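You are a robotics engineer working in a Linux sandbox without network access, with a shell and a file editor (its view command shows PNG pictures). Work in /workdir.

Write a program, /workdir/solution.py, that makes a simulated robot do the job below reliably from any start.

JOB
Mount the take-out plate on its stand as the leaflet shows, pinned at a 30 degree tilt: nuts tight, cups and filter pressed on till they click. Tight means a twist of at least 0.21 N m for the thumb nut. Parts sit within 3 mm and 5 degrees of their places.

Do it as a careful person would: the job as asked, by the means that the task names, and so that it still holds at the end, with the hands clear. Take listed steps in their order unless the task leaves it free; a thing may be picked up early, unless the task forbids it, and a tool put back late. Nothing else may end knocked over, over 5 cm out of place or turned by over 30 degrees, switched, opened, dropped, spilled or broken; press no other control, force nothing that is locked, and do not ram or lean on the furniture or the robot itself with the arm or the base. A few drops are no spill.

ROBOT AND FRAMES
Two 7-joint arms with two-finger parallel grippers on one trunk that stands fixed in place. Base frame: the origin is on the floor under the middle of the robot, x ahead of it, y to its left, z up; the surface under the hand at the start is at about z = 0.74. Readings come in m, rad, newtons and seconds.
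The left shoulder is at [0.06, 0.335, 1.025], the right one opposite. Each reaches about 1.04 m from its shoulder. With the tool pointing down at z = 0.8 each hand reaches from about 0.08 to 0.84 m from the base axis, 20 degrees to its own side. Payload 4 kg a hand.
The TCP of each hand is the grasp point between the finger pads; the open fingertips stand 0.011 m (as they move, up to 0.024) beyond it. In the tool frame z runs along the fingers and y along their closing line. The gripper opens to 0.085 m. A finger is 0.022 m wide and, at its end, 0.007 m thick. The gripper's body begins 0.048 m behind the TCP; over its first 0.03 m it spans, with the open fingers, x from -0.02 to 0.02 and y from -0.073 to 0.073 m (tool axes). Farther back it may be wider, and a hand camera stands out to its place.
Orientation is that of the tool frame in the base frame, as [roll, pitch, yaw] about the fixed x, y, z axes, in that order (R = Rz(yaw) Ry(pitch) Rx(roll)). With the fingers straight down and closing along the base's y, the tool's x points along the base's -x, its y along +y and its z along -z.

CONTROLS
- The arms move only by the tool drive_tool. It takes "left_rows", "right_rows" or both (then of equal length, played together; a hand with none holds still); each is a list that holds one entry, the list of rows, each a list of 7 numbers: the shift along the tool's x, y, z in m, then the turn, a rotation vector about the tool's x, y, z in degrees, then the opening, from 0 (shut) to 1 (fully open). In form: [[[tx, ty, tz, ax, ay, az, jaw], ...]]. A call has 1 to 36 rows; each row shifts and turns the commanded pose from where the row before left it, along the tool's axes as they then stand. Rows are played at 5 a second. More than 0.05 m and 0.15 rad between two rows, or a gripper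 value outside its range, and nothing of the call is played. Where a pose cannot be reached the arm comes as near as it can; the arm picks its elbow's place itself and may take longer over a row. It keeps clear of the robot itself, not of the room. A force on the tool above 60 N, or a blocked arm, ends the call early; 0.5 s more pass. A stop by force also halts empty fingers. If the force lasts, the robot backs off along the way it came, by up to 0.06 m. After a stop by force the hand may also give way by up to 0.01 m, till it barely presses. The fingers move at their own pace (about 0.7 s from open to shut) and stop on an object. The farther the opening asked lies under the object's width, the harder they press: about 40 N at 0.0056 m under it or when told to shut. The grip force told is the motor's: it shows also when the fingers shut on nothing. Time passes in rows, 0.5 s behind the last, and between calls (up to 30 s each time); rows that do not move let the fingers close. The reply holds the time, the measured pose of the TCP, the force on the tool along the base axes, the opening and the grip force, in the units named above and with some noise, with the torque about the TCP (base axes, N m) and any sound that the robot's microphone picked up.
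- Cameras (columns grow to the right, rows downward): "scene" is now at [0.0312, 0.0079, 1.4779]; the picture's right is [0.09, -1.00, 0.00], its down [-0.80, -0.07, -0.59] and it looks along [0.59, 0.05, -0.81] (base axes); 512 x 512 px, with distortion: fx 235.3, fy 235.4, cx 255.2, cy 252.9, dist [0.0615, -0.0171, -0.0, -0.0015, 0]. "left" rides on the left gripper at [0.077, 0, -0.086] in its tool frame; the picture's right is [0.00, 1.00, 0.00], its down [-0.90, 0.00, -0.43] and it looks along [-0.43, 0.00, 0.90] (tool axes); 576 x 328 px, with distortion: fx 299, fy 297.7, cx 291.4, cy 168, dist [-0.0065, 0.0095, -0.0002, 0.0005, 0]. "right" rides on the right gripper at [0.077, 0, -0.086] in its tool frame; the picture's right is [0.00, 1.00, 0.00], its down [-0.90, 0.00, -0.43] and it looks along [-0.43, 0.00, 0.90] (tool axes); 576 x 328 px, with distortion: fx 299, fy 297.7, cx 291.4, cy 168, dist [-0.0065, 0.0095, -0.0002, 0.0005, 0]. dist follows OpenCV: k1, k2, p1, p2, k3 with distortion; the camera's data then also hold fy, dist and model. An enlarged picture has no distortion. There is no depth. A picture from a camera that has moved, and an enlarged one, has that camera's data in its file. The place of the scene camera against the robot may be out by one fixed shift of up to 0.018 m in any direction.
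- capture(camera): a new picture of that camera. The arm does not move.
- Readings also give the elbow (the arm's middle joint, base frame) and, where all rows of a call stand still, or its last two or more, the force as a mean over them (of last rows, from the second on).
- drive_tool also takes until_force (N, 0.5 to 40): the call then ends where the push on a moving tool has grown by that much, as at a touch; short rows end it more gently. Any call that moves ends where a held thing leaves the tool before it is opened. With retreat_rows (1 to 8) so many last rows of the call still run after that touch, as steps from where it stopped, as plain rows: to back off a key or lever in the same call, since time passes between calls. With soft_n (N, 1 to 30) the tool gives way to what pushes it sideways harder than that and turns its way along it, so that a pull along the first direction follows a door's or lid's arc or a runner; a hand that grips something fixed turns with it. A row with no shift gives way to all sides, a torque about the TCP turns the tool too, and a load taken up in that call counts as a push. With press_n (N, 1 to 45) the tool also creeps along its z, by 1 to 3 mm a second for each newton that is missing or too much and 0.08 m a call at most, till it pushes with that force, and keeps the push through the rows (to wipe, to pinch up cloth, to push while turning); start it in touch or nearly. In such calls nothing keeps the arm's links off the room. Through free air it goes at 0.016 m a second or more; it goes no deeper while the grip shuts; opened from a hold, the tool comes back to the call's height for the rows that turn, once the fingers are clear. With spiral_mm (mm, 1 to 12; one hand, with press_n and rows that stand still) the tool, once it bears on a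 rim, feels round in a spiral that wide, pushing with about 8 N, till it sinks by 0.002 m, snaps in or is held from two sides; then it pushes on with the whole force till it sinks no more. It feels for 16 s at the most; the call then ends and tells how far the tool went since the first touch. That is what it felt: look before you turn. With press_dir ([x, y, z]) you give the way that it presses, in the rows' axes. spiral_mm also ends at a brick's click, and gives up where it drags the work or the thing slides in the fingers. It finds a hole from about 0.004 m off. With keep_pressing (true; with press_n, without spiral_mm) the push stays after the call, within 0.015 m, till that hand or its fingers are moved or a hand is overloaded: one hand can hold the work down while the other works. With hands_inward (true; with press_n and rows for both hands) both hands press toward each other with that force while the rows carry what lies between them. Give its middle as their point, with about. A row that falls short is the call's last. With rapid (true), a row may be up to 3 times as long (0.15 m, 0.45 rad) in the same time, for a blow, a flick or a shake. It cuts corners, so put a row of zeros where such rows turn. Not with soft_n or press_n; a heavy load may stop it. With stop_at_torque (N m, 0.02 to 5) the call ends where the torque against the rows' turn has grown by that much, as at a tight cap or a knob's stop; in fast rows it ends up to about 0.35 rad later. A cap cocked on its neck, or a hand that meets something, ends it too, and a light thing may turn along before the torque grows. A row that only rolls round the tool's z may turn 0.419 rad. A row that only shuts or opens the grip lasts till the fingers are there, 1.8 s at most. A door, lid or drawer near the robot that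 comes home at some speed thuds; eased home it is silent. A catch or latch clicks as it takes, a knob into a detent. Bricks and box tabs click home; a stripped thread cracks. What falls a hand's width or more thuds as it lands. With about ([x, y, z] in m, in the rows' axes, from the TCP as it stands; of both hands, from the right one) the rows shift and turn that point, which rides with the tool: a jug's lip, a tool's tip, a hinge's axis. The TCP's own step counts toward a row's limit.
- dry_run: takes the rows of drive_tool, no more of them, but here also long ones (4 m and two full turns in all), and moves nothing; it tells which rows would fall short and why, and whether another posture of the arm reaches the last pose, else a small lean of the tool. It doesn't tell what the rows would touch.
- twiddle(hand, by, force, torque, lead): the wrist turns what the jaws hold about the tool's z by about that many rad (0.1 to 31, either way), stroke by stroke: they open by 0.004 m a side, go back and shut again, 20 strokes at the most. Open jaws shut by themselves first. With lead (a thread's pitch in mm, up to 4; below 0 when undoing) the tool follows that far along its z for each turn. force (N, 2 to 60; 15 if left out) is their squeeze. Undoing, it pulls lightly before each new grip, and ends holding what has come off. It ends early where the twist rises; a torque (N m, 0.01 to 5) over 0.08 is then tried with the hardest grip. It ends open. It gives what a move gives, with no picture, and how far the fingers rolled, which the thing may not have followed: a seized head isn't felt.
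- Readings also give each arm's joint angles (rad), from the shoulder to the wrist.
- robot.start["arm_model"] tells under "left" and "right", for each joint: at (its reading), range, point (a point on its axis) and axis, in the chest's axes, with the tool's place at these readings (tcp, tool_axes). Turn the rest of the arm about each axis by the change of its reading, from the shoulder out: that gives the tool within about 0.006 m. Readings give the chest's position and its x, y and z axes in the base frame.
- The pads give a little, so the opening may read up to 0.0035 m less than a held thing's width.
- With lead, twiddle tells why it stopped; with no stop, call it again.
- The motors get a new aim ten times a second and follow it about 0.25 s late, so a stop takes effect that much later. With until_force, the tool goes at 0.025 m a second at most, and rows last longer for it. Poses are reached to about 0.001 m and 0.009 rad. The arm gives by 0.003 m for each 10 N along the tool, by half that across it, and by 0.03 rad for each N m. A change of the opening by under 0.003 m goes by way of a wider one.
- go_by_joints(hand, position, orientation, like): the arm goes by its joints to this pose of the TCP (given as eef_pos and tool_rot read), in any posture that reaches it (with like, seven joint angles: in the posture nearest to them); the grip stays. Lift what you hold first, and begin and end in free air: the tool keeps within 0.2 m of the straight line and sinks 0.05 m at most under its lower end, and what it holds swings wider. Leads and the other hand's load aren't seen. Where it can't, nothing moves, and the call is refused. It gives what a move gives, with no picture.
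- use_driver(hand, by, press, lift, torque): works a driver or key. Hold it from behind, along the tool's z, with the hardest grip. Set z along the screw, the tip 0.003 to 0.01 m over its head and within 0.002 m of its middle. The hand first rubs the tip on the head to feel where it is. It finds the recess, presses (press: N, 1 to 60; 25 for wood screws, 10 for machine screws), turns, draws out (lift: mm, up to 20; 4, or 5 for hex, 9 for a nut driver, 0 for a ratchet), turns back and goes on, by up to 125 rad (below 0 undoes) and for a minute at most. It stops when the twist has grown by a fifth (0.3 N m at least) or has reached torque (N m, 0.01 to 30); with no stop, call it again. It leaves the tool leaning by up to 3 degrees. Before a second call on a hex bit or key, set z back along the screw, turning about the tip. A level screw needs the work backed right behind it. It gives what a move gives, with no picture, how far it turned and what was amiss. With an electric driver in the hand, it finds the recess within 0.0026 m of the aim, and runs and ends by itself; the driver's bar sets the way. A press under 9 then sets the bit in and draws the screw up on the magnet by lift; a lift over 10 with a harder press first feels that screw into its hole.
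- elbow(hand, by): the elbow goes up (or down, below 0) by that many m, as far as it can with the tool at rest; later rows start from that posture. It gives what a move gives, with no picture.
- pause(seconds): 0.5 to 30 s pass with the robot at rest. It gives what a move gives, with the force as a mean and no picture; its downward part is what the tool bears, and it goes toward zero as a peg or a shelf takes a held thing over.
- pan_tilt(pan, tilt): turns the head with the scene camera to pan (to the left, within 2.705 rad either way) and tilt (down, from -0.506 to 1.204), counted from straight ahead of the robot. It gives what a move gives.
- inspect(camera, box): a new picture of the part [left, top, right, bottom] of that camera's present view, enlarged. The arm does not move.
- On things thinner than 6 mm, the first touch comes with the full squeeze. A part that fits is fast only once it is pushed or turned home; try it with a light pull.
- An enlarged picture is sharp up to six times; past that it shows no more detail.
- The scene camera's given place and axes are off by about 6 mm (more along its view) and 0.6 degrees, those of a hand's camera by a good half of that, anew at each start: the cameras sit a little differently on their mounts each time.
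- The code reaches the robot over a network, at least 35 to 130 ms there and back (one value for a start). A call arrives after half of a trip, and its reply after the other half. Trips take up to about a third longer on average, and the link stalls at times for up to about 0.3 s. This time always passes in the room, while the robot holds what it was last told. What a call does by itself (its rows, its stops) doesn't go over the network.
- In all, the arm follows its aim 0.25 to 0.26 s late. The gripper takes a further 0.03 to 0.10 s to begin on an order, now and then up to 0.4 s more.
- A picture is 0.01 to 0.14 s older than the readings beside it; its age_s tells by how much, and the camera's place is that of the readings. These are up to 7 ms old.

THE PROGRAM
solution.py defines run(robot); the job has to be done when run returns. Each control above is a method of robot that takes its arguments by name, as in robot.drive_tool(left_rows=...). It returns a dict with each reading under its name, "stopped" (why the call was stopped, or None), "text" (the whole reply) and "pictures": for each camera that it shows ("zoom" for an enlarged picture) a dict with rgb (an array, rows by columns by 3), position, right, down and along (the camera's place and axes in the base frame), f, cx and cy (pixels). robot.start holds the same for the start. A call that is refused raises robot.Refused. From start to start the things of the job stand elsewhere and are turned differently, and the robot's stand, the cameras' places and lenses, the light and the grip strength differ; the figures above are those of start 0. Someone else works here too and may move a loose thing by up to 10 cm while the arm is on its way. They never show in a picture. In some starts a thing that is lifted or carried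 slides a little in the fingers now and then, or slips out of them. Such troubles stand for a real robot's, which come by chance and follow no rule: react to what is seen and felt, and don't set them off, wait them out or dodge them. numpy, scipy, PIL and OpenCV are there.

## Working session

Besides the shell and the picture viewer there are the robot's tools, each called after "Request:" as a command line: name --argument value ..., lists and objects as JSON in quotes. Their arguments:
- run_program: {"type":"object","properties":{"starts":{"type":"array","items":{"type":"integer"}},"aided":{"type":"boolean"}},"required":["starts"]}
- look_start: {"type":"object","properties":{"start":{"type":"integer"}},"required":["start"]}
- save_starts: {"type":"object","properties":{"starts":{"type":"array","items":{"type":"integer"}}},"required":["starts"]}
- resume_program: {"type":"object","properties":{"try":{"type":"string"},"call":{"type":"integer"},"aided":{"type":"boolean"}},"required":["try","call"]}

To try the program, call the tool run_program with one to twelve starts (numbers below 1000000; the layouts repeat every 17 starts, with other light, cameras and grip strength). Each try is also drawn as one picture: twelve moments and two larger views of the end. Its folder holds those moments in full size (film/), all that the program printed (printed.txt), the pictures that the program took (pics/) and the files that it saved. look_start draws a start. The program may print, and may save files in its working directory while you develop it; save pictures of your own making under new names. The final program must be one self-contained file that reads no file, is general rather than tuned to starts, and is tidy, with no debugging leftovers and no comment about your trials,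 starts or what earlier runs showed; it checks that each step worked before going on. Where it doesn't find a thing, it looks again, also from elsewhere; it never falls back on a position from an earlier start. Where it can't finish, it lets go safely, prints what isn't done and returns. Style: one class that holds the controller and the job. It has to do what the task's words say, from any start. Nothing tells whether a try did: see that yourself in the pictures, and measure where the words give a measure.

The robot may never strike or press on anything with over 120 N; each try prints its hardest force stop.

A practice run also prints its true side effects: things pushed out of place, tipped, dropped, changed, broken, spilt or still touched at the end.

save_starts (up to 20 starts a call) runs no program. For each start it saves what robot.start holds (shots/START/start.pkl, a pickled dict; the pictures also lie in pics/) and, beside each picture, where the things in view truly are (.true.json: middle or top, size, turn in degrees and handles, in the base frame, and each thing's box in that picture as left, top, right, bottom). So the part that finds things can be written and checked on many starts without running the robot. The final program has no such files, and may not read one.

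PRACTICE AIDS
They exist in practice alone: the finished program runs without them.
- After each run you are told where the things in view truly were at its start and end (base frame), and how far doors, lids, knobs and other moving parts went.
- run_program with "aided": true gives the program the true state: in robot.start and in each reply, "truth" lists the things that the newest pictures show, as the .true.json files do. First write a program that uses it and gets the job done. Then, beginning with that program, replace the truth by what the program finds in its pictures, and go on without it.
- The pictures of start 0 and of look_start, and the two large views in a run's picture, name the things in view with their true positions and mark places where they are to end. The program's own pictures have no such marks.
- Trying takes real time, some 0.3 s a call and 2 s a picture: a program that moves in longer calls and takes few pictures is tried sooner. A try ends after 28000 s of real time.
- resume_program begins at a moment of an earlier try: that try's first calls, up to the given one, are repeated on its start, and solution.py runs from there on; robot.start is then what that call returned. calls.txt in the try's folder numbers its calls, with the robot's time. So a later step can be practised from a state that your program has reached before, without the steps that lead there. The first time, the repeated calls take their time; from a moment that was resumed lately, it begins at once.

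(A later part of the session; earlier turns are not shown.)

```bash
cd /workdir && cat src/e_motion* src/f_looking*
```

```text
# ---------------------------------------------------------------- the controller and the job

TRIES = 6
TRAYS, CLUTTER, LIFT = 20.0, 40.0, 60.0
CELLS = grid(range(-220, 381, 10), range(-640, 641, 10), (0,)).reshape(-1, 129, 3)
SURVEY = np.vstack([grid((-90, 140), (-520, -300, 300, 520), (0,)), grid((-130, 130), (0,), (0,))])


class Job:
    """One arm works at a time, while the other waits to its side. A RuntimeError is a setback."""

    def __init__(self, robot):
        self.robot, self.state, self.lenses = robot, robot.start, robot.start["pictures"]
        chest = placed(1000 * np.array(self.state["chest position"]),
                       Rotation.from_matrix(np.transpose(self.state["chest axes"])))
        self.arms = {hand: make_arm(self.state["arm_model"][hand], chest, self.tool(hand)) for hand in HANDS}
        self.mounts, self.tones = {}, {}
        self.hand, self.aim, self.opening = HANDS[0], self.tool(HANDS[0]), FULL_GAP
        self.held, self.way_out, self.clicked = None, None, False
        self.stand, self.tilt, self.leaflet = None, 0.0, None
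        self.sightings, self.done, self.bare = [], [], np.zeros(CELLS.shape[:2], np.uint8)
        self.attempt, self.dice = 0, np.random.default_rng(0)

    # ------------------------------------------------------------ readings and plain moves

    def tool(self, hand=None):
        hand = hand or self.hand
        return placed(1000 * np.array(self.state[hand + "_eef_pos"]),
                      Rotation.from_euler("xyz", self.state[hand + "_tool_rot"]))

    def angles(self, hand=None):
        return np.array(self.state[(hand or self.hand) + "_joint angles"])

    def gap(self):
        return 1000 * self.state[self.hand + "_finger_gap"]

    def command(self, control, **arguments):
        """Calls a control that moves the robot, and tells why it stopped, if it did."""
        try:
            self.state = getattr(self.robot, control)(**arguments)
        except self.robot.Refused as refusal:
            raise RuntimeError(f"the robot refused a move ({refusal})") from refusal
        self.clicked |= bool(re.search(r"heard:.*(click|snap)", self.state["text"]))
        if self.held and self.opening == 0 and self.gap() < 3:
            self.aim = self.tool()
            raise RuntimeError(f"the {self.held.kind.name} slipped out of the fingers")
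        return self.state["stopped"]

    def drive(self, steps, **options):
        rows = [[*map(float, step[:3] / 1000), *map(float, np.degrees(step[3:])), float(self.opening / FULL_GAP)]
                for step in steps]
        return self.command("drive_tool", **{self.hand + "_rows": [rows]}, **options)

    def open_to(self, gap):
        if gap != self.opening:
            self.opening = min(gap, FULL_GAP)
            self.drive(np.zeros((1, 6)))

    def follow(self, poses, **options):
        """Drives through the poses, a row for each; tells why the tool stopped, if it did."""
        for first in range(0, len(poses), 36):
            path = [self.aim, *poses[first:first + 36]]
            stopped = self.drive([to_step(inv(a) @ b) for a, b in zip(path, path[1:])], **options)
            self.aim = self.tool() if stopped else path[-1]
            if stopped:
                return stopped
        return None

    def slide(self, pose, stride, **options):
        """Goes straight to a pose, in rows of about a stride."""
        return self.follow(spaced([self.aim, pose], stride, 0.1), **options)

    def go(self, pose, angles=None):
        """One move by the joints; without angles, in the posture that the arm has."""
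        if angles is None:
            angles = solve_joints(self.arms[self.hand], pose, self.angles())
        yaw = np.arctan2(pose[Y, X], pose[X, X])
        rest = turn(Z, -np.degrees(yaw)) @ pose
        orientation = [np.arctan2(-rest[Y, Z], rest[Y, Y]), np.arctan2(-rest[Z, X], rest[X, X]), yaw]
        stopped = self.command("go_by_joints", hand=self.hand, position=(pose[:3, 3] / 1000).tolist(),
                               orientation=[float(a) for a in orientation], like=angles.tolist())
        self.aim = self.tool() if stopped else pose
        if stopped or norm(self.tool()[:3, 3] - pose[:3, 3]) > 10:
            raise RuntimeError(f"the arm did not arrive ({stopped})")

    # ------------------------------------------------------------ moves through the room

    def place_of(self, seat):
        return cradle_on(self.stand, self.tilt) @ seat.pose

    def fixtures(self, without=None):
        """The stand with all that is mounted on it, and the leaflet; the stand's base comes first."""
        solids = stand_solids(self.stand, self.tilt)
        for seat in self.done:
            solids += [] if seat is without else part_solids(seat.kind, self.place_of(seat))
        if self.leaflet is not None:
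            solids.append(block(self.leaflet @ LEAFLET_LEAN, (-4, -216, 4), (12, 216, 305)))
        return solids

    def room(self, floor=0.0):
        """The table, raised by floor, the head's pole, the wall and the leaflet's prop."""
        solids = [block(np.eye(4), (-3000, -3000, 0), (3000, 3000, TABLE + floor)), HEAD_POLE]
        if self.stand is not None:
            solids.append(block(self.stand, (420, -2000, 0), (900, 2000, 2000)))
        if self.leaflet is not None:
            solids.append(block(self.leaflet @ LEAFLET_LEAN, (-8, -220, -10), (170, 220, 310)))
        return solids

    def solids(self, floor=0.0):
        return self.room(floor) + ([] if self.stand is None else self.fixtures())

    def litter(self, but):
        """The room that the loose parts take up, but for one at a point."""
        return [drum(shift(*seen.point[:2], TABLE), seen.kind.radius + 8, 0, CLUTTER) for seen in self.sightings
                if seen.trust > 0.3 and norm(seen.point - but) > seen.kind.radius + 25]

    def other_arm(self, hand):
        other = HANDS[hand == HANDS[0]]
        frames = joint_frames(self.arms[other], self.angles(other))
        return [drum(shift(*p), 70, -70, 70) for p in link_points(frames)] + [drum(frames[7], 115, -320, 35)]

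    def balls(self):
        """The balls that cover the working hand and its load."""
        balls = hand_balls(self.gap())
        return np.vstack([balls, part_balls(self.held.kind, self.held.pose)]) if self.held else balls

    def room_along(self, first, last, solids):
        """The least clearance of the arm and its load on the straight way between two postures."""
        frames = joint_frames(self.arms[self.hand], np.linspace(first, last, int(abs(last - first).max() / 0.02) + 2))
        return min(clearance(frames[7], self.balls(), solids).min(), distance(link_points(frames), solids).min() - 65)

    def route(self, goal):
        """Postures that lead to the goal clear of everything known."""
        arm, start, solids = self.arms[self.hand], self.angles(), self.solids(CLUTTER) + self.other_arm(self.hand)
        nodes = [start, goal]
        for angles in (start, goal, (start + goal) / 2):
            tool = joint_frames(arm, angles)[7]
            inward = unit((arm.shoulder - tool[:3, 3]) * (1, 1, 0))
            for away in (70 * UP, -70 * tool[:3, Z], 160 * UP + 40 * inward, 260 * UP + 140 * inward):
                nodes.append(solve_joints(arm, shift(*away + 15 * self.attempt * self.dice.normal(size=3)) @ tool, angles))
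        room = [self.room_along(node, node, solids) for node in nodes]
        queue, reached = [(0.0, True, [0])], set()
        while queue:
            cost, checked, way = heapq.heappop(queue)
            here = way[-1]
            if here in reached:
                continue
            if not checked:
                least = self.room_along(nodes[way[-2]], nodes[here], solids)
                if least > min(12, room[way[-2]] - 2, room[here] - 2):
                    tight = max(0, 15 - least) / 4 * norm(nodes[here] - nodes[way[-2]])
                    heapq.heappush(queue, (cost + tight, True, way))
            elif here == 1:
                return [nodes[k] for k in way[1:]]
            else:
                reached.add(here)
                for k, node in enumerate(nodes):
                    if k == 1 or room[k] > min(4, room[here]):
                        heapq.heappush(queue, (cost + 0.5 + norm(node - nodes[here]), False, way + [k]))
        raise RuntimeError("there is no clear way for the arm")

    def travel(self, pose, angles):
        """Goes to a pose in legs so short that the robot keeps to the way that was checked."""
        arm, legs = self.arms[self.hand], self.route(angles)
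        while legs:
            tools = joint_frames(arm, np.linspace(self.angles(), legs[0], 15))[7]
            path = tools[:, :3, 3]
            if (norm(path - np.linspace(path[0], path[-1], 15), axis=1).max() > 150
                    or path[:, Z].min() < path[[0, -1], Z].min() - 30):
                legs.insert(0, (self.angles() + legs[0]) / 2)
            else:
                self.go(tools[-1] if len(legs) > 1 else pose, legs.pop(0))

    def raised(self, path):
        """A tool's path lifted just clear of everything, and its cost: high, awkward or near the table's edge is bad."""
        lifts = np.arange(0, 301, 10)
        solids = self.solids(TRAYS) + self.litter(self.held.origin[:3, 3]) + self.other_arm(self.hand)
        solids += [drum(shift(*arm.shoulder), 100, -400, 100) for arm in self.arms.values()]
        room = clearance(shift(z=lifts)[:, None] @ path, self.balls(), solids).min(-1)
        spans = norm(path[:, None, :3, 3] - path[:, :3, 3], axis=-1)
        blocked = room < np.minimum(8, (room[0, [0, -1]] - 2 + spans[:, [0, -1]] / 10).min(1))
        needed = (blocked * (lifts[:, None] + 10)).max(0)
        path = shift(z=(needed - np.maximum(1.5 * spans - 25, 0)).max(1)) @ path
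        x, _, height = carry(inv(self.stand), path[:, :3, 3]).T
        strain = min(self.effort(self.hand, path)[1].max(), 20)
        cost = height.max() + np.mean(height + np.maximum(-110 - x, 0)) + np.trace(spans, 1) / 20 + 20 * strain
        return path, np.inf if blocked[-1].any() else cost

    def convey(self, pose, angles):
        """Takes a load to a pose at a gentle pace, low and over the table, turning the way that the wrist allows."""
        tools = joint_frames(self.arms[self.hand], np.linspace(self.angles(), angles, 30))[7]
        twist = np.degrees(sum(to_step(inv(a) @ b)[3 + Z] for a, b in zip(tools, tools[1:])))
        step, shares = to_step(inv(self.aim) @ pose @ turn(Z, -twist)), np.linspace(0, 1, 60)
        path = np.array([self.aim @ from_step(step * share) for share in shares]) @ turn(Z, twist * shares)
        first, last = carry(inv(self.stand), path[[0, -1], :3, 3])
        beside, options = 195 + self.held.kind.radius, []
        for lane in ((), (-60,), (-90,), (-120,)):
            detour = grid(lane, np.clip([first[Y], last[Y]], -beside, beside), [TRAYS])
            corners = carry(self.stand, [first, *detour, last])
            ends = np.cumsum([0, *norm(np.diff(corners, axis=0), axis=1)])
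            path[:, :3, 3] = np.transpose([np.interp(shares * ends[-1], ends, values) for values in corners.T])
            options.append(self.raised(path))
        path, cost = min(options, key=lambda pair: pair[1])
        if np.isfinite(cost) and (stopped := self.follow(spaced([self.aim, *path, pose], 20, 0.12))):
            raise RuntimeError(f"the arm did not arrive ({stopped})")
        if apart(self.tool(), pose) > 4:
            self.travel(pose, angles)

    def hover(self, tool, way):
        """Goes to the start of the way in to a tool pose, in the posture that suits that pose."""
        above, angles = shift(*way) @ tool, self.effort(self.hand, tool[None], self.angles() if self.held else None)[0]
        angles = solve_joints(self.arms[self.hand], above, angles[0])
        if self.held:
            self.convey(above, angles)
        else:
            self.travel(above, angles)

    def back_off(self):
        """Leaves the work along the way that the hand came."""
        way, self.way_out = self.way_out, None
        if way is not None:
            self.go(shift(*way) @ self.tool())

    def park(self):
        arm = self.arms[self.hand]
        side = np.sign(arm.shoulder[Y])
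        poses = shift(*arm.shoulder + (130, 340 * side, 115)) @ turn(Z, np.arange(0, 360, 30)) @ turn(Y, 180)
        angles, cost = self.effort(self.hand, poses)
        if norm(self.tool()[:3, 3] - poses[0, :3, 3]) > 20:
            self.travel(poses[cost.argmin()], angles[cost.argmin()])

    def use(self, hand):
        if hand != self.hand:
            self.park()
            self.hand, self.aim = hand, self.tool(hand)
            self.opening = min(self.gap(), FULL_GAP)

    def effort(self, hand, tools, loaded=None):
        """Postures for tool poses and their costs; a hand keeps near the posture in which it took its load.

        After a setback chance has a say, so that other ways are tried.
        """
        near, tie = (self.angles(hand), 0.2) if loaded is None else (loaded, 1.0)
        angles, cost = postures(self.arms[hand], tools, near, tie)
        cost[distance(link_points(joint_frames(self.arms[hand], angles)), self.room(CLUTTER)).min(0) < 80] = np.inf
        return angles, cost + 0.6 * self.attempt * self.dice.random(len(cost))

    # ------------------------------------------------------------ looking

    def camera(self):
        return self.tool() @ self.mounts.get(self.hand, CAMERA_MOUNT)

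    def develop(self, picture):
        view = make_view(picture, self.camera(), finger_solids(self.tool(), self.gap()))
        if self.hand in self.tones:
            sort_colours(view, self.tones[self.hand], self.fixtures()[1:])
        return view

    def frame(self):
        """All that the working hand's camera shows."""
        view = self.develop(self.robot.capture(camera=self.hand)["pictures"][self.hand])
        if self.hand in self.tones and not self.held:
            self.take_stock(view)
        return view

    def zoom(self, kind, point):
        """A picture enlarged to suit a part at a point."""
        if kind is PLATE:
            return self.frame()
        lens, (x, y, z) = self.lenses[self.hand], np.maximum(carry(inv(self.camera()), point), (-np.inf, -np.inf, 50))
        size = np.array(np.shape(lens["rgb"])[1::-1])
        half = size / 2 * min((kind.length + 45) * lens["f"] / z / size[1], 0.6)
        middle = np.clip(np.array([x, y]) * lens["f"] / z + (lens["cx"], lens["cy"]), half, size - half)
        box = [round(float(edge)) for edge in np.r_[middle - half, middle + half]]
        return self.develop(self.robot.inspect(camera=self.hand, box=box)["pictures"]["zoom"])

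    def viewpoint(self, hand, target, reach, slope, unlike):
        """The cost, hand, tool pose and posture of the best view of a point, other than the given views."""
        azimuth, slopes, roll = grid(range(0, 360, 30), (10, 25, 38, 50, 62), range(0, 360, 30)).T
        cameras = shift(*target) @ turn(Z, azimuth) @ turn(Y, 180 - slopes) @ turn(Z, roll) @ shift(z=-reach)
        tools = cameras @ inv(CAMERA_MOUNT)
        angles, cost = self.effort(hand, tools)
        cost += abs(slopes - slope) / 25 + angle_between(tools[:, :3, Z], -UP) / 120 + 0.8 * (hand != self.hand)
        cost += 6 * hidden(target + 14 * grid((-1, 1), (-1, 1), (0,))[:, None], cameras[:, :3, 3], self.fixtures()).mean(0)
        for view in unlike:
            cost += np.maximum(0, 45 - angle_between(cameras[:, :3, Z], view.camera[:3, Z])) / 12
            cost += np.maximum(0, 70 - angle_between(cameras[:, :3, X], view.camera[:3, X])) / 70
        cost[clearance(tools, hand_balls(FULL_GAP), self.solids(CLUTTER)).min(-1) < 20] = np.inf
        best = cost.argmin()
        return cost[best], hand, tools[best], angles[best]

    def look(self, target, reach, slope, unlike=(), hands=None):
        """A hand camera's view of a point, or None where no hand gets there."""
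        cost, hand, tool, angles = min(self.viewpoint(hand, target, reach, slope, unlike) for hand in hands or self.mounts)
        if np.isinf(cost):
            return None
        self.use(hand)
        self.travel(tool, angles)
        self.open_to(FULL_GAP)
        return self.frame()

    def find_stand(self):
        """Finds the stand and the leaflet roughly, with the head's camera."""
        for hand in HANDS:
            self.use(hand)
            self.park()
        for pan in (self.state["head pan, tilt"][0], 0, 0.7, -0.7):
            self.command("pan_tilt", pan=pan, tilt=0.8 + 0.04 * self.attempt)
            picture = self.robot.capture(camera="scene")["pictures"]["scene"]
            axes = np.transpose([picture[axis] for axis in ("right", "down", "along")])
            view = make_view(picture, placed(1000 * np.array(picture["position"]), Rotation.from_matrix(axes)))
            self.stand = spot_stand(view)
            self.leaflet = None if self.stand is None else spot_leaflet(view, self.stand)
            if self.leaflet is not None:
                return
        raise RuntimeError("the stand and its leaflet are not to be seen")

    def calibrate(self, hand):
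        """Finds how a hand's camera sits on it, and the stand exactly."""
        views, tools = [], []
        for point in carry(self.stand, [(0, 150, 125), (-120, 0, 30), (0, -150, 125), (60, 0, 110)]):
            if view := self.look(point, 300, 38, views, [hand]):
                views.append(view)
                tools.append(self.tool())
        if len(views) > 2:
            stand = match_stand(views, self.stand, 45, 6)[0]
            mount, stand, share = fit_mount(views, tools, stand, self.tilt, (20, 20, 1, 0.01, 0.01, 5))
            if share < 0.38:
                raise RuntimeError(f"the {hand} camera's pictures do not fit the stand")
            self.leaflet = shift(*(stand - self.stand)[:3, 3]) @ self.leaflet
            self.stand = stand @ from_step(to_step(inv(stand) @ self.stand) * len(self.mounts) / 2)
            self.mounts[hand], self.tones[hand] = mount, table_tone(views, stand)
            for view in views:
                sort_colours(view, self.tones[hand], self.fixtures()[1:])
                self.take_stock(view)

    def take_stock(self, view):
        """Notes where the table is bare, and what looks like a loose part."""
        pixels = project(view, carry(self.stand, CELLS))
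        seen = sample(view.free, pixels) > 0.99
        self.bare[seen] = sample(view.colours["table"], pixels)[seen] > 0.3
        for sighting in self.sightings:
            sighting.trust *= 1 - 0.7 * sample(view.colours["table"], project(view, sighting.point[None]))[0]
        for kind in KINDS:
            for pixel in part_spots(view, kind):
                point = at_height(view, pixel, kind.mark + 4)
                local, scale = carry(inv(self.stand), point), pixels_per_mm(view, point)
                if scale > 0.55 and norm(CELLS[..., :2] - local[:2], axis=-1).min() < 10:
                    attached = kind in (DOWEL, CUP) and patch_length(view, kind.colour, pixel) > 7.2 * kind.radius * scale
                    self.sighting(kind, point).trust += scale * (0.02 if attached else 1)

    def sighting(self, kind, point):
        for known in self.sightings:
            if known.kind is kind and norm(known.point - point) < 12 + kind.radius:
                known.point = point
                return known
        self.sightings.append(SimpleNamespace(kind=kind, point=point, trust=0.0, failures=0))
        return self.sightings[-1]

    def examine(self, kind, point):
        """Looks from two sides at what was sighted near a point; gives the part, if it is one."""
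        frames, views, pixels = [], [], []
        for leeway in (130, 35):
            frame = self.look(point, 205 + kind.radius / 2, 30, frames)
            seen = [(at_height(frame, pixel, kind.mark + 4), pixel) for pixel in (part_spots(frame, kind) if frame else ())]
            if seen := [pair for pair in seen if norm(pair[0] - point) < leeway]:
                point, pixel = min(seen, key=lambda pair: norm(pair[0] - point))
            elif frame and frames:
                pixel = project(frame, point)
            else:
                return None
            frames.append(frame)
            pixels.append(pixel)
            views.append(frame if kind is PLATE else self.zoom(kind, point))
        if kind is PLATE:
            pose = settle(views, kind, spot_plate(frames[0]), self.fixtures(), rise=10, rock=4)[0]
        else:
            pose = guess_part(views, kind, crossing(frames, pixels), self.fixtures())
        score = credit(views, kind, pose, self.fixtures())
        self.note("examine", kind=kind, pose=pose, score=score, views=views)
        if score < kind.credible:
            return None
        return SimpleNamespace(kind=kind, pose=pose, frames=frames, sighting=self.sighting(kind, point))

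    def find(self, kind):
        """Examines the likely sightings of a part, searches the table for more, and last tries the unlikely ones."""
        places, tried = list(carry(self.stand, SURVEY)), set()
        while True:
            odds = [(seen.trust / 20 ** seen.failures, k) for k, seen in enumerate(self.sightings)
                    if seen.kind is kind and k not in tried]
            likelihood, best = max(odds, default=(0, None))
            if likelihood > (0.4 if places else 0.03 / (1 + self.attempt) ** 4):
                if part := self.examine(kind, self.sightings[best].point):
                    return part
                tried.add(best)
                self.sightings[best].failures += 1
            elif places:
                places.sort(key=lambda place: norm(place - self.tool()[:3, 3]))
                self.look(places.pop(0), 350, 10 + 20 * (self.attempt % 3))
            else:
                raise RuntimeError(f"no loose {kind.name} is to be seen")

    def check_hold(self):
        """Looks at how the held part sits in the fingers now, and allows for it where it has slid."""
        kind, believed = self.held.kind, self.tool() @ self.held.pose
        view = self.zoom(kind, carry(believed, kind.length / 2 * UP))
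        pose, share = fit_held(view, kind, believed, self.tool() @ shift(z=fingertip(self.gap()) - 4))
        self.note("hold", kind=kind, pose=pose, prior=believed, score=share, views=[view])
        self.held.pose = inv(self.tool()) @ pose
        if share < 0.22 or angle_between(pose[:3, Z], believed[:3, Z]) > 25:
            raise RuntimeError(f"the {kind.name} sits askew in the fingers")

    def in_place(self, seat):
        """Whether a part is to be seen on its seat, from where the hand is or else from two other sides."""
        kind, place, views = seat.kind, self.place_of(seat), []
        point = carry(place, kind.mark * UP)
        while len(views) < 3 and (not views or self.look(point, 205 + kind.radius / 2, 35, views)):
            views.append(view := self.zoom(kind, point))
            pose, share = fit_part([view], kind, place, (1, 1, 2, 2, 2, 0.3), (3, 2, 2, 1.5, 1, 1), self.fixtures(seat))
            body = beyond_outline(view, kind, pose, 5) < 0
            coloured = np.sum(view.all_colours[kind.colour] * view.clear * body) / (np.sum(body) + 5)
            self.note("seated", kind=kind, pose=pose, prior=place, score=share, views=[view], more=(round(coloured, 2), round(apart(pose, place), 1)))
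            if share > 0.3 and coloured > 0.2 and apart(pose, place) < 4:
                return True
        return False
```

```bash
cd /workdir && cat src/g_handling*
```

```text
    # ------------------------------------------------------------ choosing how to hold a part

    def rate(self, hand, tools, ways, gap, solids, part=None, loaded=None):
        """Postures and costs for working at tool poses, coming and going along the ways; minds what lies round a part."""
        balls, costs = hand_balls(gap) * (1, 1, 1, 1.1), np.full(tools.shape[:-2], np.inf)
        angles = np.zeros(costs.shape + (7,))
        path = shift(*np.moveaxis(np.multiply.outer([0, 0.3, 1], np.broadcast_to(ways, costs.shape + (3,))), -1, 0)) @ tools
        slant = angle_between(tools[..., :3, Z], -UP)
        keep = (clearance(tools, balls, solids[:1]).min(-1) > 1.2) & (slant < 65)
        if keep.any():
            angles[keep], cost = self.effort(hand, tools[keep], None if loaded is None else (angles + loaded)[keep])
            costs[keep] = 0.6 * cost + 0.3 * self.effort(hand, path[-1, keep], angles[keep])[1] + (slant[keep] / 60) ** 4
        keep = np.isfinite(costs)
        if keep.any():
            room = clearance(path[:, keep], balls, solids).min(0)
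            costs[keep] += np.where(room.min(-1) > 1.2, np.maximum(6 + balls[:, 3] / 3 - room, 0).sum(-1) / 25, np.inf)
        if keep.any() and part:
            lifts = shift(*np.multiply.outer(np.linspace(0, 1, 6), ways[keep]).T)
            room = clearance(lifts, part_balls(part.kind, part.pose), self.fixtures()[1:]).min(-1)
            costs[keep] += np.where(room.min(1) > min(3, room[0, 0] - 1), 0, np.inf)
            costs[keep] += np.maximum(0, -clearance(path[:, keep], balls, self.litter(part.sighting.point)).min((0, 2))) / 2
            lowest = carry(path[:2, keep], balls[:, :3]) - balls[:, 3:] * UP
            costs[keep] += crowding(part.frames, lowest).mean(0) @ (0.4 + balls[:, 3] / 10)
        return angles, costs

    def best_carry(self, hand, part, grips, goal):
        """The cheapest way for a hand to take a part with one of the grips to one of a goal's poses."""
        kind, upright = part.kind, abs(part.pose[Z, Z]) > 0.7
        spins = turn(Z, np.arange(0, 360, 15 if upright and kind is not PLATE else 180))
        tools = part.pose @ spins @ grips.poses[:, None]
        pegged = part.pose[Z, Z] > 0.7 and (kind is DOWEL or abs(part.pose[Z, 3] - SUPPORTS[1]) < 1)
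        ways = part.pose[:3, Z] if pegged else -tools[..., :3, Z]
        ways = np.broadcast_to(LIFT * ways / np.maximum(ways[..., 2:], 0.6), tools.shape[:2] + (3,))
        angles, taking = self.rate(hand, tools, ways, grips.width + 10, self.solids(), part)
        taking += grips.costs[:, None]
        order = np.argsort(taking.min(1))
        chosen = order[:max(np.isfinite(taking).any(1).sum(), 1)]
        if not goal.final:
            suits = clearance(goal.poses[:3] @ grips.poses[chosen, None], hand_balls(grips.width), self.room()[:1]).min(-1) > 2.5
            chosen = chosen[np.unique(np.c_[grips.leans[chosen], suits], axis=0, return_index=True)[1]]
        totals = taking[chosen].min(1)[:, None] + goal.costs + 0.5 * (hand != self.hand)
        totals += self.rate(hand, goal.poses @ grips.poses[chosen, None], goal.way, grips.width + 6, self.solids(),
                            loaded=angles[chosen, taking[chosen].argmin(1), None])[1]
        k, target = np.unravel_index(totals.argmin(), totals.shape)
        best = chosen[k], taking[chosen[k]].argmin()
        return SimpleNamespace(cost=totals.min(), hand=hand, pose=part.pose @ spins[best[1]], grip=grips.poses[best[0]],
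                               width=grips.width, way=ways[best], goal=goal, target=goal.poses[target])

    def seating(self, seat):
        """The goal of a part's seat, at every spin that fits."""
        poses = self.place_of(seat) @ turn(Z, np.arange(0, 360, 180 if seat.kind is PLATE else 15))
        return SimpleNamespace(poses=poses, costs=np.zeros(len(poses)), way=(seat.stroke + 45) * poses[0, :3, Z], final=True)

    def resting(self, seat, near):
        """The goal of a bare spot of the table where a seat's part is easy to take again, best standing."""
        kind, cells = seat.kind, CELLS[::3, ::3].reshape(-1, 3)
        elbow_room = 10 * cv2.distanceTransform(np.pad(self.bare, 1), cv2.DIST_L2, 5)[1:-1:3, 1:-1:3].ravel()
        points, elbow_room = carry(self.stand, cells[elbow_room > 35]), elbow_room[elbow_room > 35]
        tools = shift(*points.T)[:, None] @ turn(Z, np.arange(0, 360, 90)) @ shift(z=35) @ turn(Y, 180)
        costs = np.min([self.rate(hand, tools, LIFT * UP, 50, self.solids())[1] for hand in self.mounts], axis=(0, 2))
        costs += (norm(points - near, axis=1) + norm(points - self.stand[:3, 3], axis=1)) / 400
        costs += np.maximum(0, 80 - elbow_room) / 15
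        best = np.argsort(costs)[:15]
        lying = shift(z=kind.width / 2) @ turn(Y, 90) @ turn(Z, [0, 180]) @ shift(z=-kind.mark)
        poses = shift(*points[best].T)[:, None, None] @ turn(Z, np.arange(0, 360, 30))[:, None] @ [np.eye(4), *lying]
        costs = costs[best, None, None] + (np.inf if kind is PIN else 4, 10, 10)
        costs = costs + angle_between(poses[..., :3, Z], self.place_of(seat)[:3, Z]) / 30
        return SimpleNamespace(poses=poses.reshape(-1, 4, 4), costs=costs.ravel(), way=LIFT * UP, final=False)

    def plan(self, part, seat):
        """How to take a part to its seat or else, where it lies badly for that, to a better spot."""
        kind, plans = part.kind, []
        stages = [(holds(kind, kind.leans[:2]), True, 4.5)]
        stages += [(holds(kind, kind.leans[2:]), True, 11)] if kind.leans[2:] else []
        stages += [(holds(kind, range(0, 166, 15)), False, 24), (end_holds(kind), False, 0)] if kind is not PLATE else []
        for grips, direct, fair in stages:
            goal = self.seating(seat) if direct else self.resting(seat, part.pose[:3, 3])
            plans += [self.best_carry(hand, part, grips, goal) for hand in self.mounts]
            plan = min(plans, key=lambda plan: plan.cost)
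            if plan.cost < fair + self.attempt / 2:
                break
        self.note("plan", plan=plan, plans=plans)
        if np.isinf(plan.cost):
            part.sighting.failures += 1
            raise RuntimeError(f"no hand can take the {kind.name} where it lies")
        return plan

    # ------------------------------------------------------------ handling parts

    def grip(self, tool, way, width):
        """Goes in gently to a tool pose, and shuts the fingers on something that wide."""
        self.way_out = way
        self.slide(shift(*way / 2) @ tool, 15)
        if self.slide(tool, 4, until_force=6):
            raise RuntimeError("the fingers met something on their way")
        self.open_to(0)
        if abs(self.gap() - width) > 3:
            raise RuntimeError("the fingers did not close on the part")

    def pick(self, part, plan):
        """Makes sure that the part still lies there, and lifts it."""
        kind = part.kind
        self.use(plan.hand)
        self.open_to(plan.width + 10)
        self.hover(plan.pose @ plan.grip, plan.way)
        view = self.zoom(kind, carry(plan.pose, kind.length / 2 * UP))
        pose = settle([view], kind, plan.pose, self.fixtures(), rise=0.02, rock=0.05)[0]
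        self.note("again", kind=kind, pose=pose, prior=plan.pose, score=credit([view], kind, pose, self.fixtures()), views=[view])
        if credit([view], kind, pose, self.fixtures()) < kind.credible - 0.1 or apart(pose, plan.pose) > 6:
            raise RuntimeError(f"the {kind.name} is no longer where it was")
        self.grip(pose @ plan.grip, plan.way, plan.width)
        grip = plan.grip @ shift(*to_step(inv(pose @ plan.grip) @ self.tool())[:3] * (1, 0, 1))
        self.held = SimpleNamespace(kind=kind, pose=inv(grip), origin=pose)
        self.sightings = [sighting for sighting in self.sightings if sighting is not part.sighting]
        self.slide(shift(*plan.way) @ self.aim, 12)
        self.way_out = None

    def let_go(self):
        self.held = None
        if self.opening == 0:
            self.open_to(self.gap() + 6)
        self.back_off()

    def put_down(self, target):
        """Lowers the held part till it touches, and leaves it there."""
        kind = self.held.kind
        self.hover(target @ inv(self.held.pose), LIFT * UP)
        with contextlib.suppress(RuntimeError):
            self.check_hold()
        self.slide(shift(z=LIFT / 2) @ target @ inv(self.held.pose), 5, until_force=4)
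        self.lower()
        self.sighting(kind, carry(target, kind.mark * UP)).trust = 99

    def lower(self):
        self.way_out = LIFT * UP
        self.slide(shift(z=TABLE - self.aim[Z, 3]) @ self.aim, 1.5, until_force=4)
        self.let_go()

    def set_aside(self):
        """Puts the plate back where it lay, or any other held part on a bare spot."""
        kind, target = self.held.kind, self.held.origin
        if kind is not PLATE:
            goal = self.resting(next(seat for seat in SEATS if seat.kind is kind), self.tool()[:3, 3])
            tools = goal.poses @ inv(self.held.pose)
            costs = goal.costs + self.rate(self.hand, tools, goal.way, self.gap() + 6, self.solids(-10), loaded=self.angles())[1]
            target = goal.poses[costs.argmin()]
        self.put_down(target)

    def push(self, axis, force, **options):
        direction = [float(v) for v in -axis @ self.tool()[:3, :3]]
        self.drive(np.zeros((8, 6)), press_n=force, press_dir=direction, **options)

    def insert(self, seat, target, way):
        """Brings the held part home on its seat, feeling for the way in where it lands on a rim."""
        kind, axis = seat.kind, target[:3, Z]
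        self.hover(target @ inv(self.held.pose), way)
        self.check_hold()
        home = target @ inv(self.held.pose)

        def proud():
            return (self.tool() - home)[:3, 3] @ axis

        def seated():
            return self.clicked if kind in (FILTER, CUP) else proud() < 2.5 + THREAD * (kind is NUT)

        self.way_out, self.clicked = way, False
        if not self.slide(shift(*(seat.stroke + 12) * axis) @ home, 5, until_force=5):
            self.slide(shift(*-5 * axis) @ home, 2, until_force=5)
        self.note("in", home=home)
        if proud() > seat.stroke + 7:
            raise RuntimeError(f"something is in the way of the {seat.name}")
        if not seated() and proud() < seat.stroke - 3:
            self.push(axis, 12)
            self.note("in", home=home)
        if not seated():
            self.push(axis, 12, spiral_mm=4)
            self.note("in", home=home)
        if not seated() and kind in (FILTER, CUP):
            self.push(axis, 20)
            self.note("in", home=home)
        if not seated():
            raise RuntimeError(f"the {seat.name} did not go home")
        if kind is NUT:
            self.tighten(target)
        self.done.append(seat)
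        self.let_go()

    def tighten(self, place):
        """Runs the nut down its stud till the wrist feels it tight; takes it off again where it jams on the way."""
        rolled, whole = 0.0, 2 * np.pi * THREAD / PITCH
        for angle in (7,) + (31,) * 6:
            stopped = self.command("twiddle", hand=self.hand, by=angle, force=20, torque=TIGHT, lead=PITCH)
            self.opening = self.gap()
            rolled += float(re.search(r"fingers rolled: (\S+)", self.state["text"])[1])
            if stopped and "torque" in stopped:
                if rolled > 0.7 * whole:
                    return
                break
            local = inv(place) @ self.tool()
            self.go(place @ shift(z=local[Z, 3]) @ turn(Z, np.degrees(np.arctan2(local[Y, X], local[X, X]))) @ turn(X, 180))
        self.command("twiddle", hand=self.hand, by=-min(rolled + 7, 31), force=40, lead=-PITCH)
        self.open_to(0)
        raise RuntimeError("the thumb nut does not run down tight")
```

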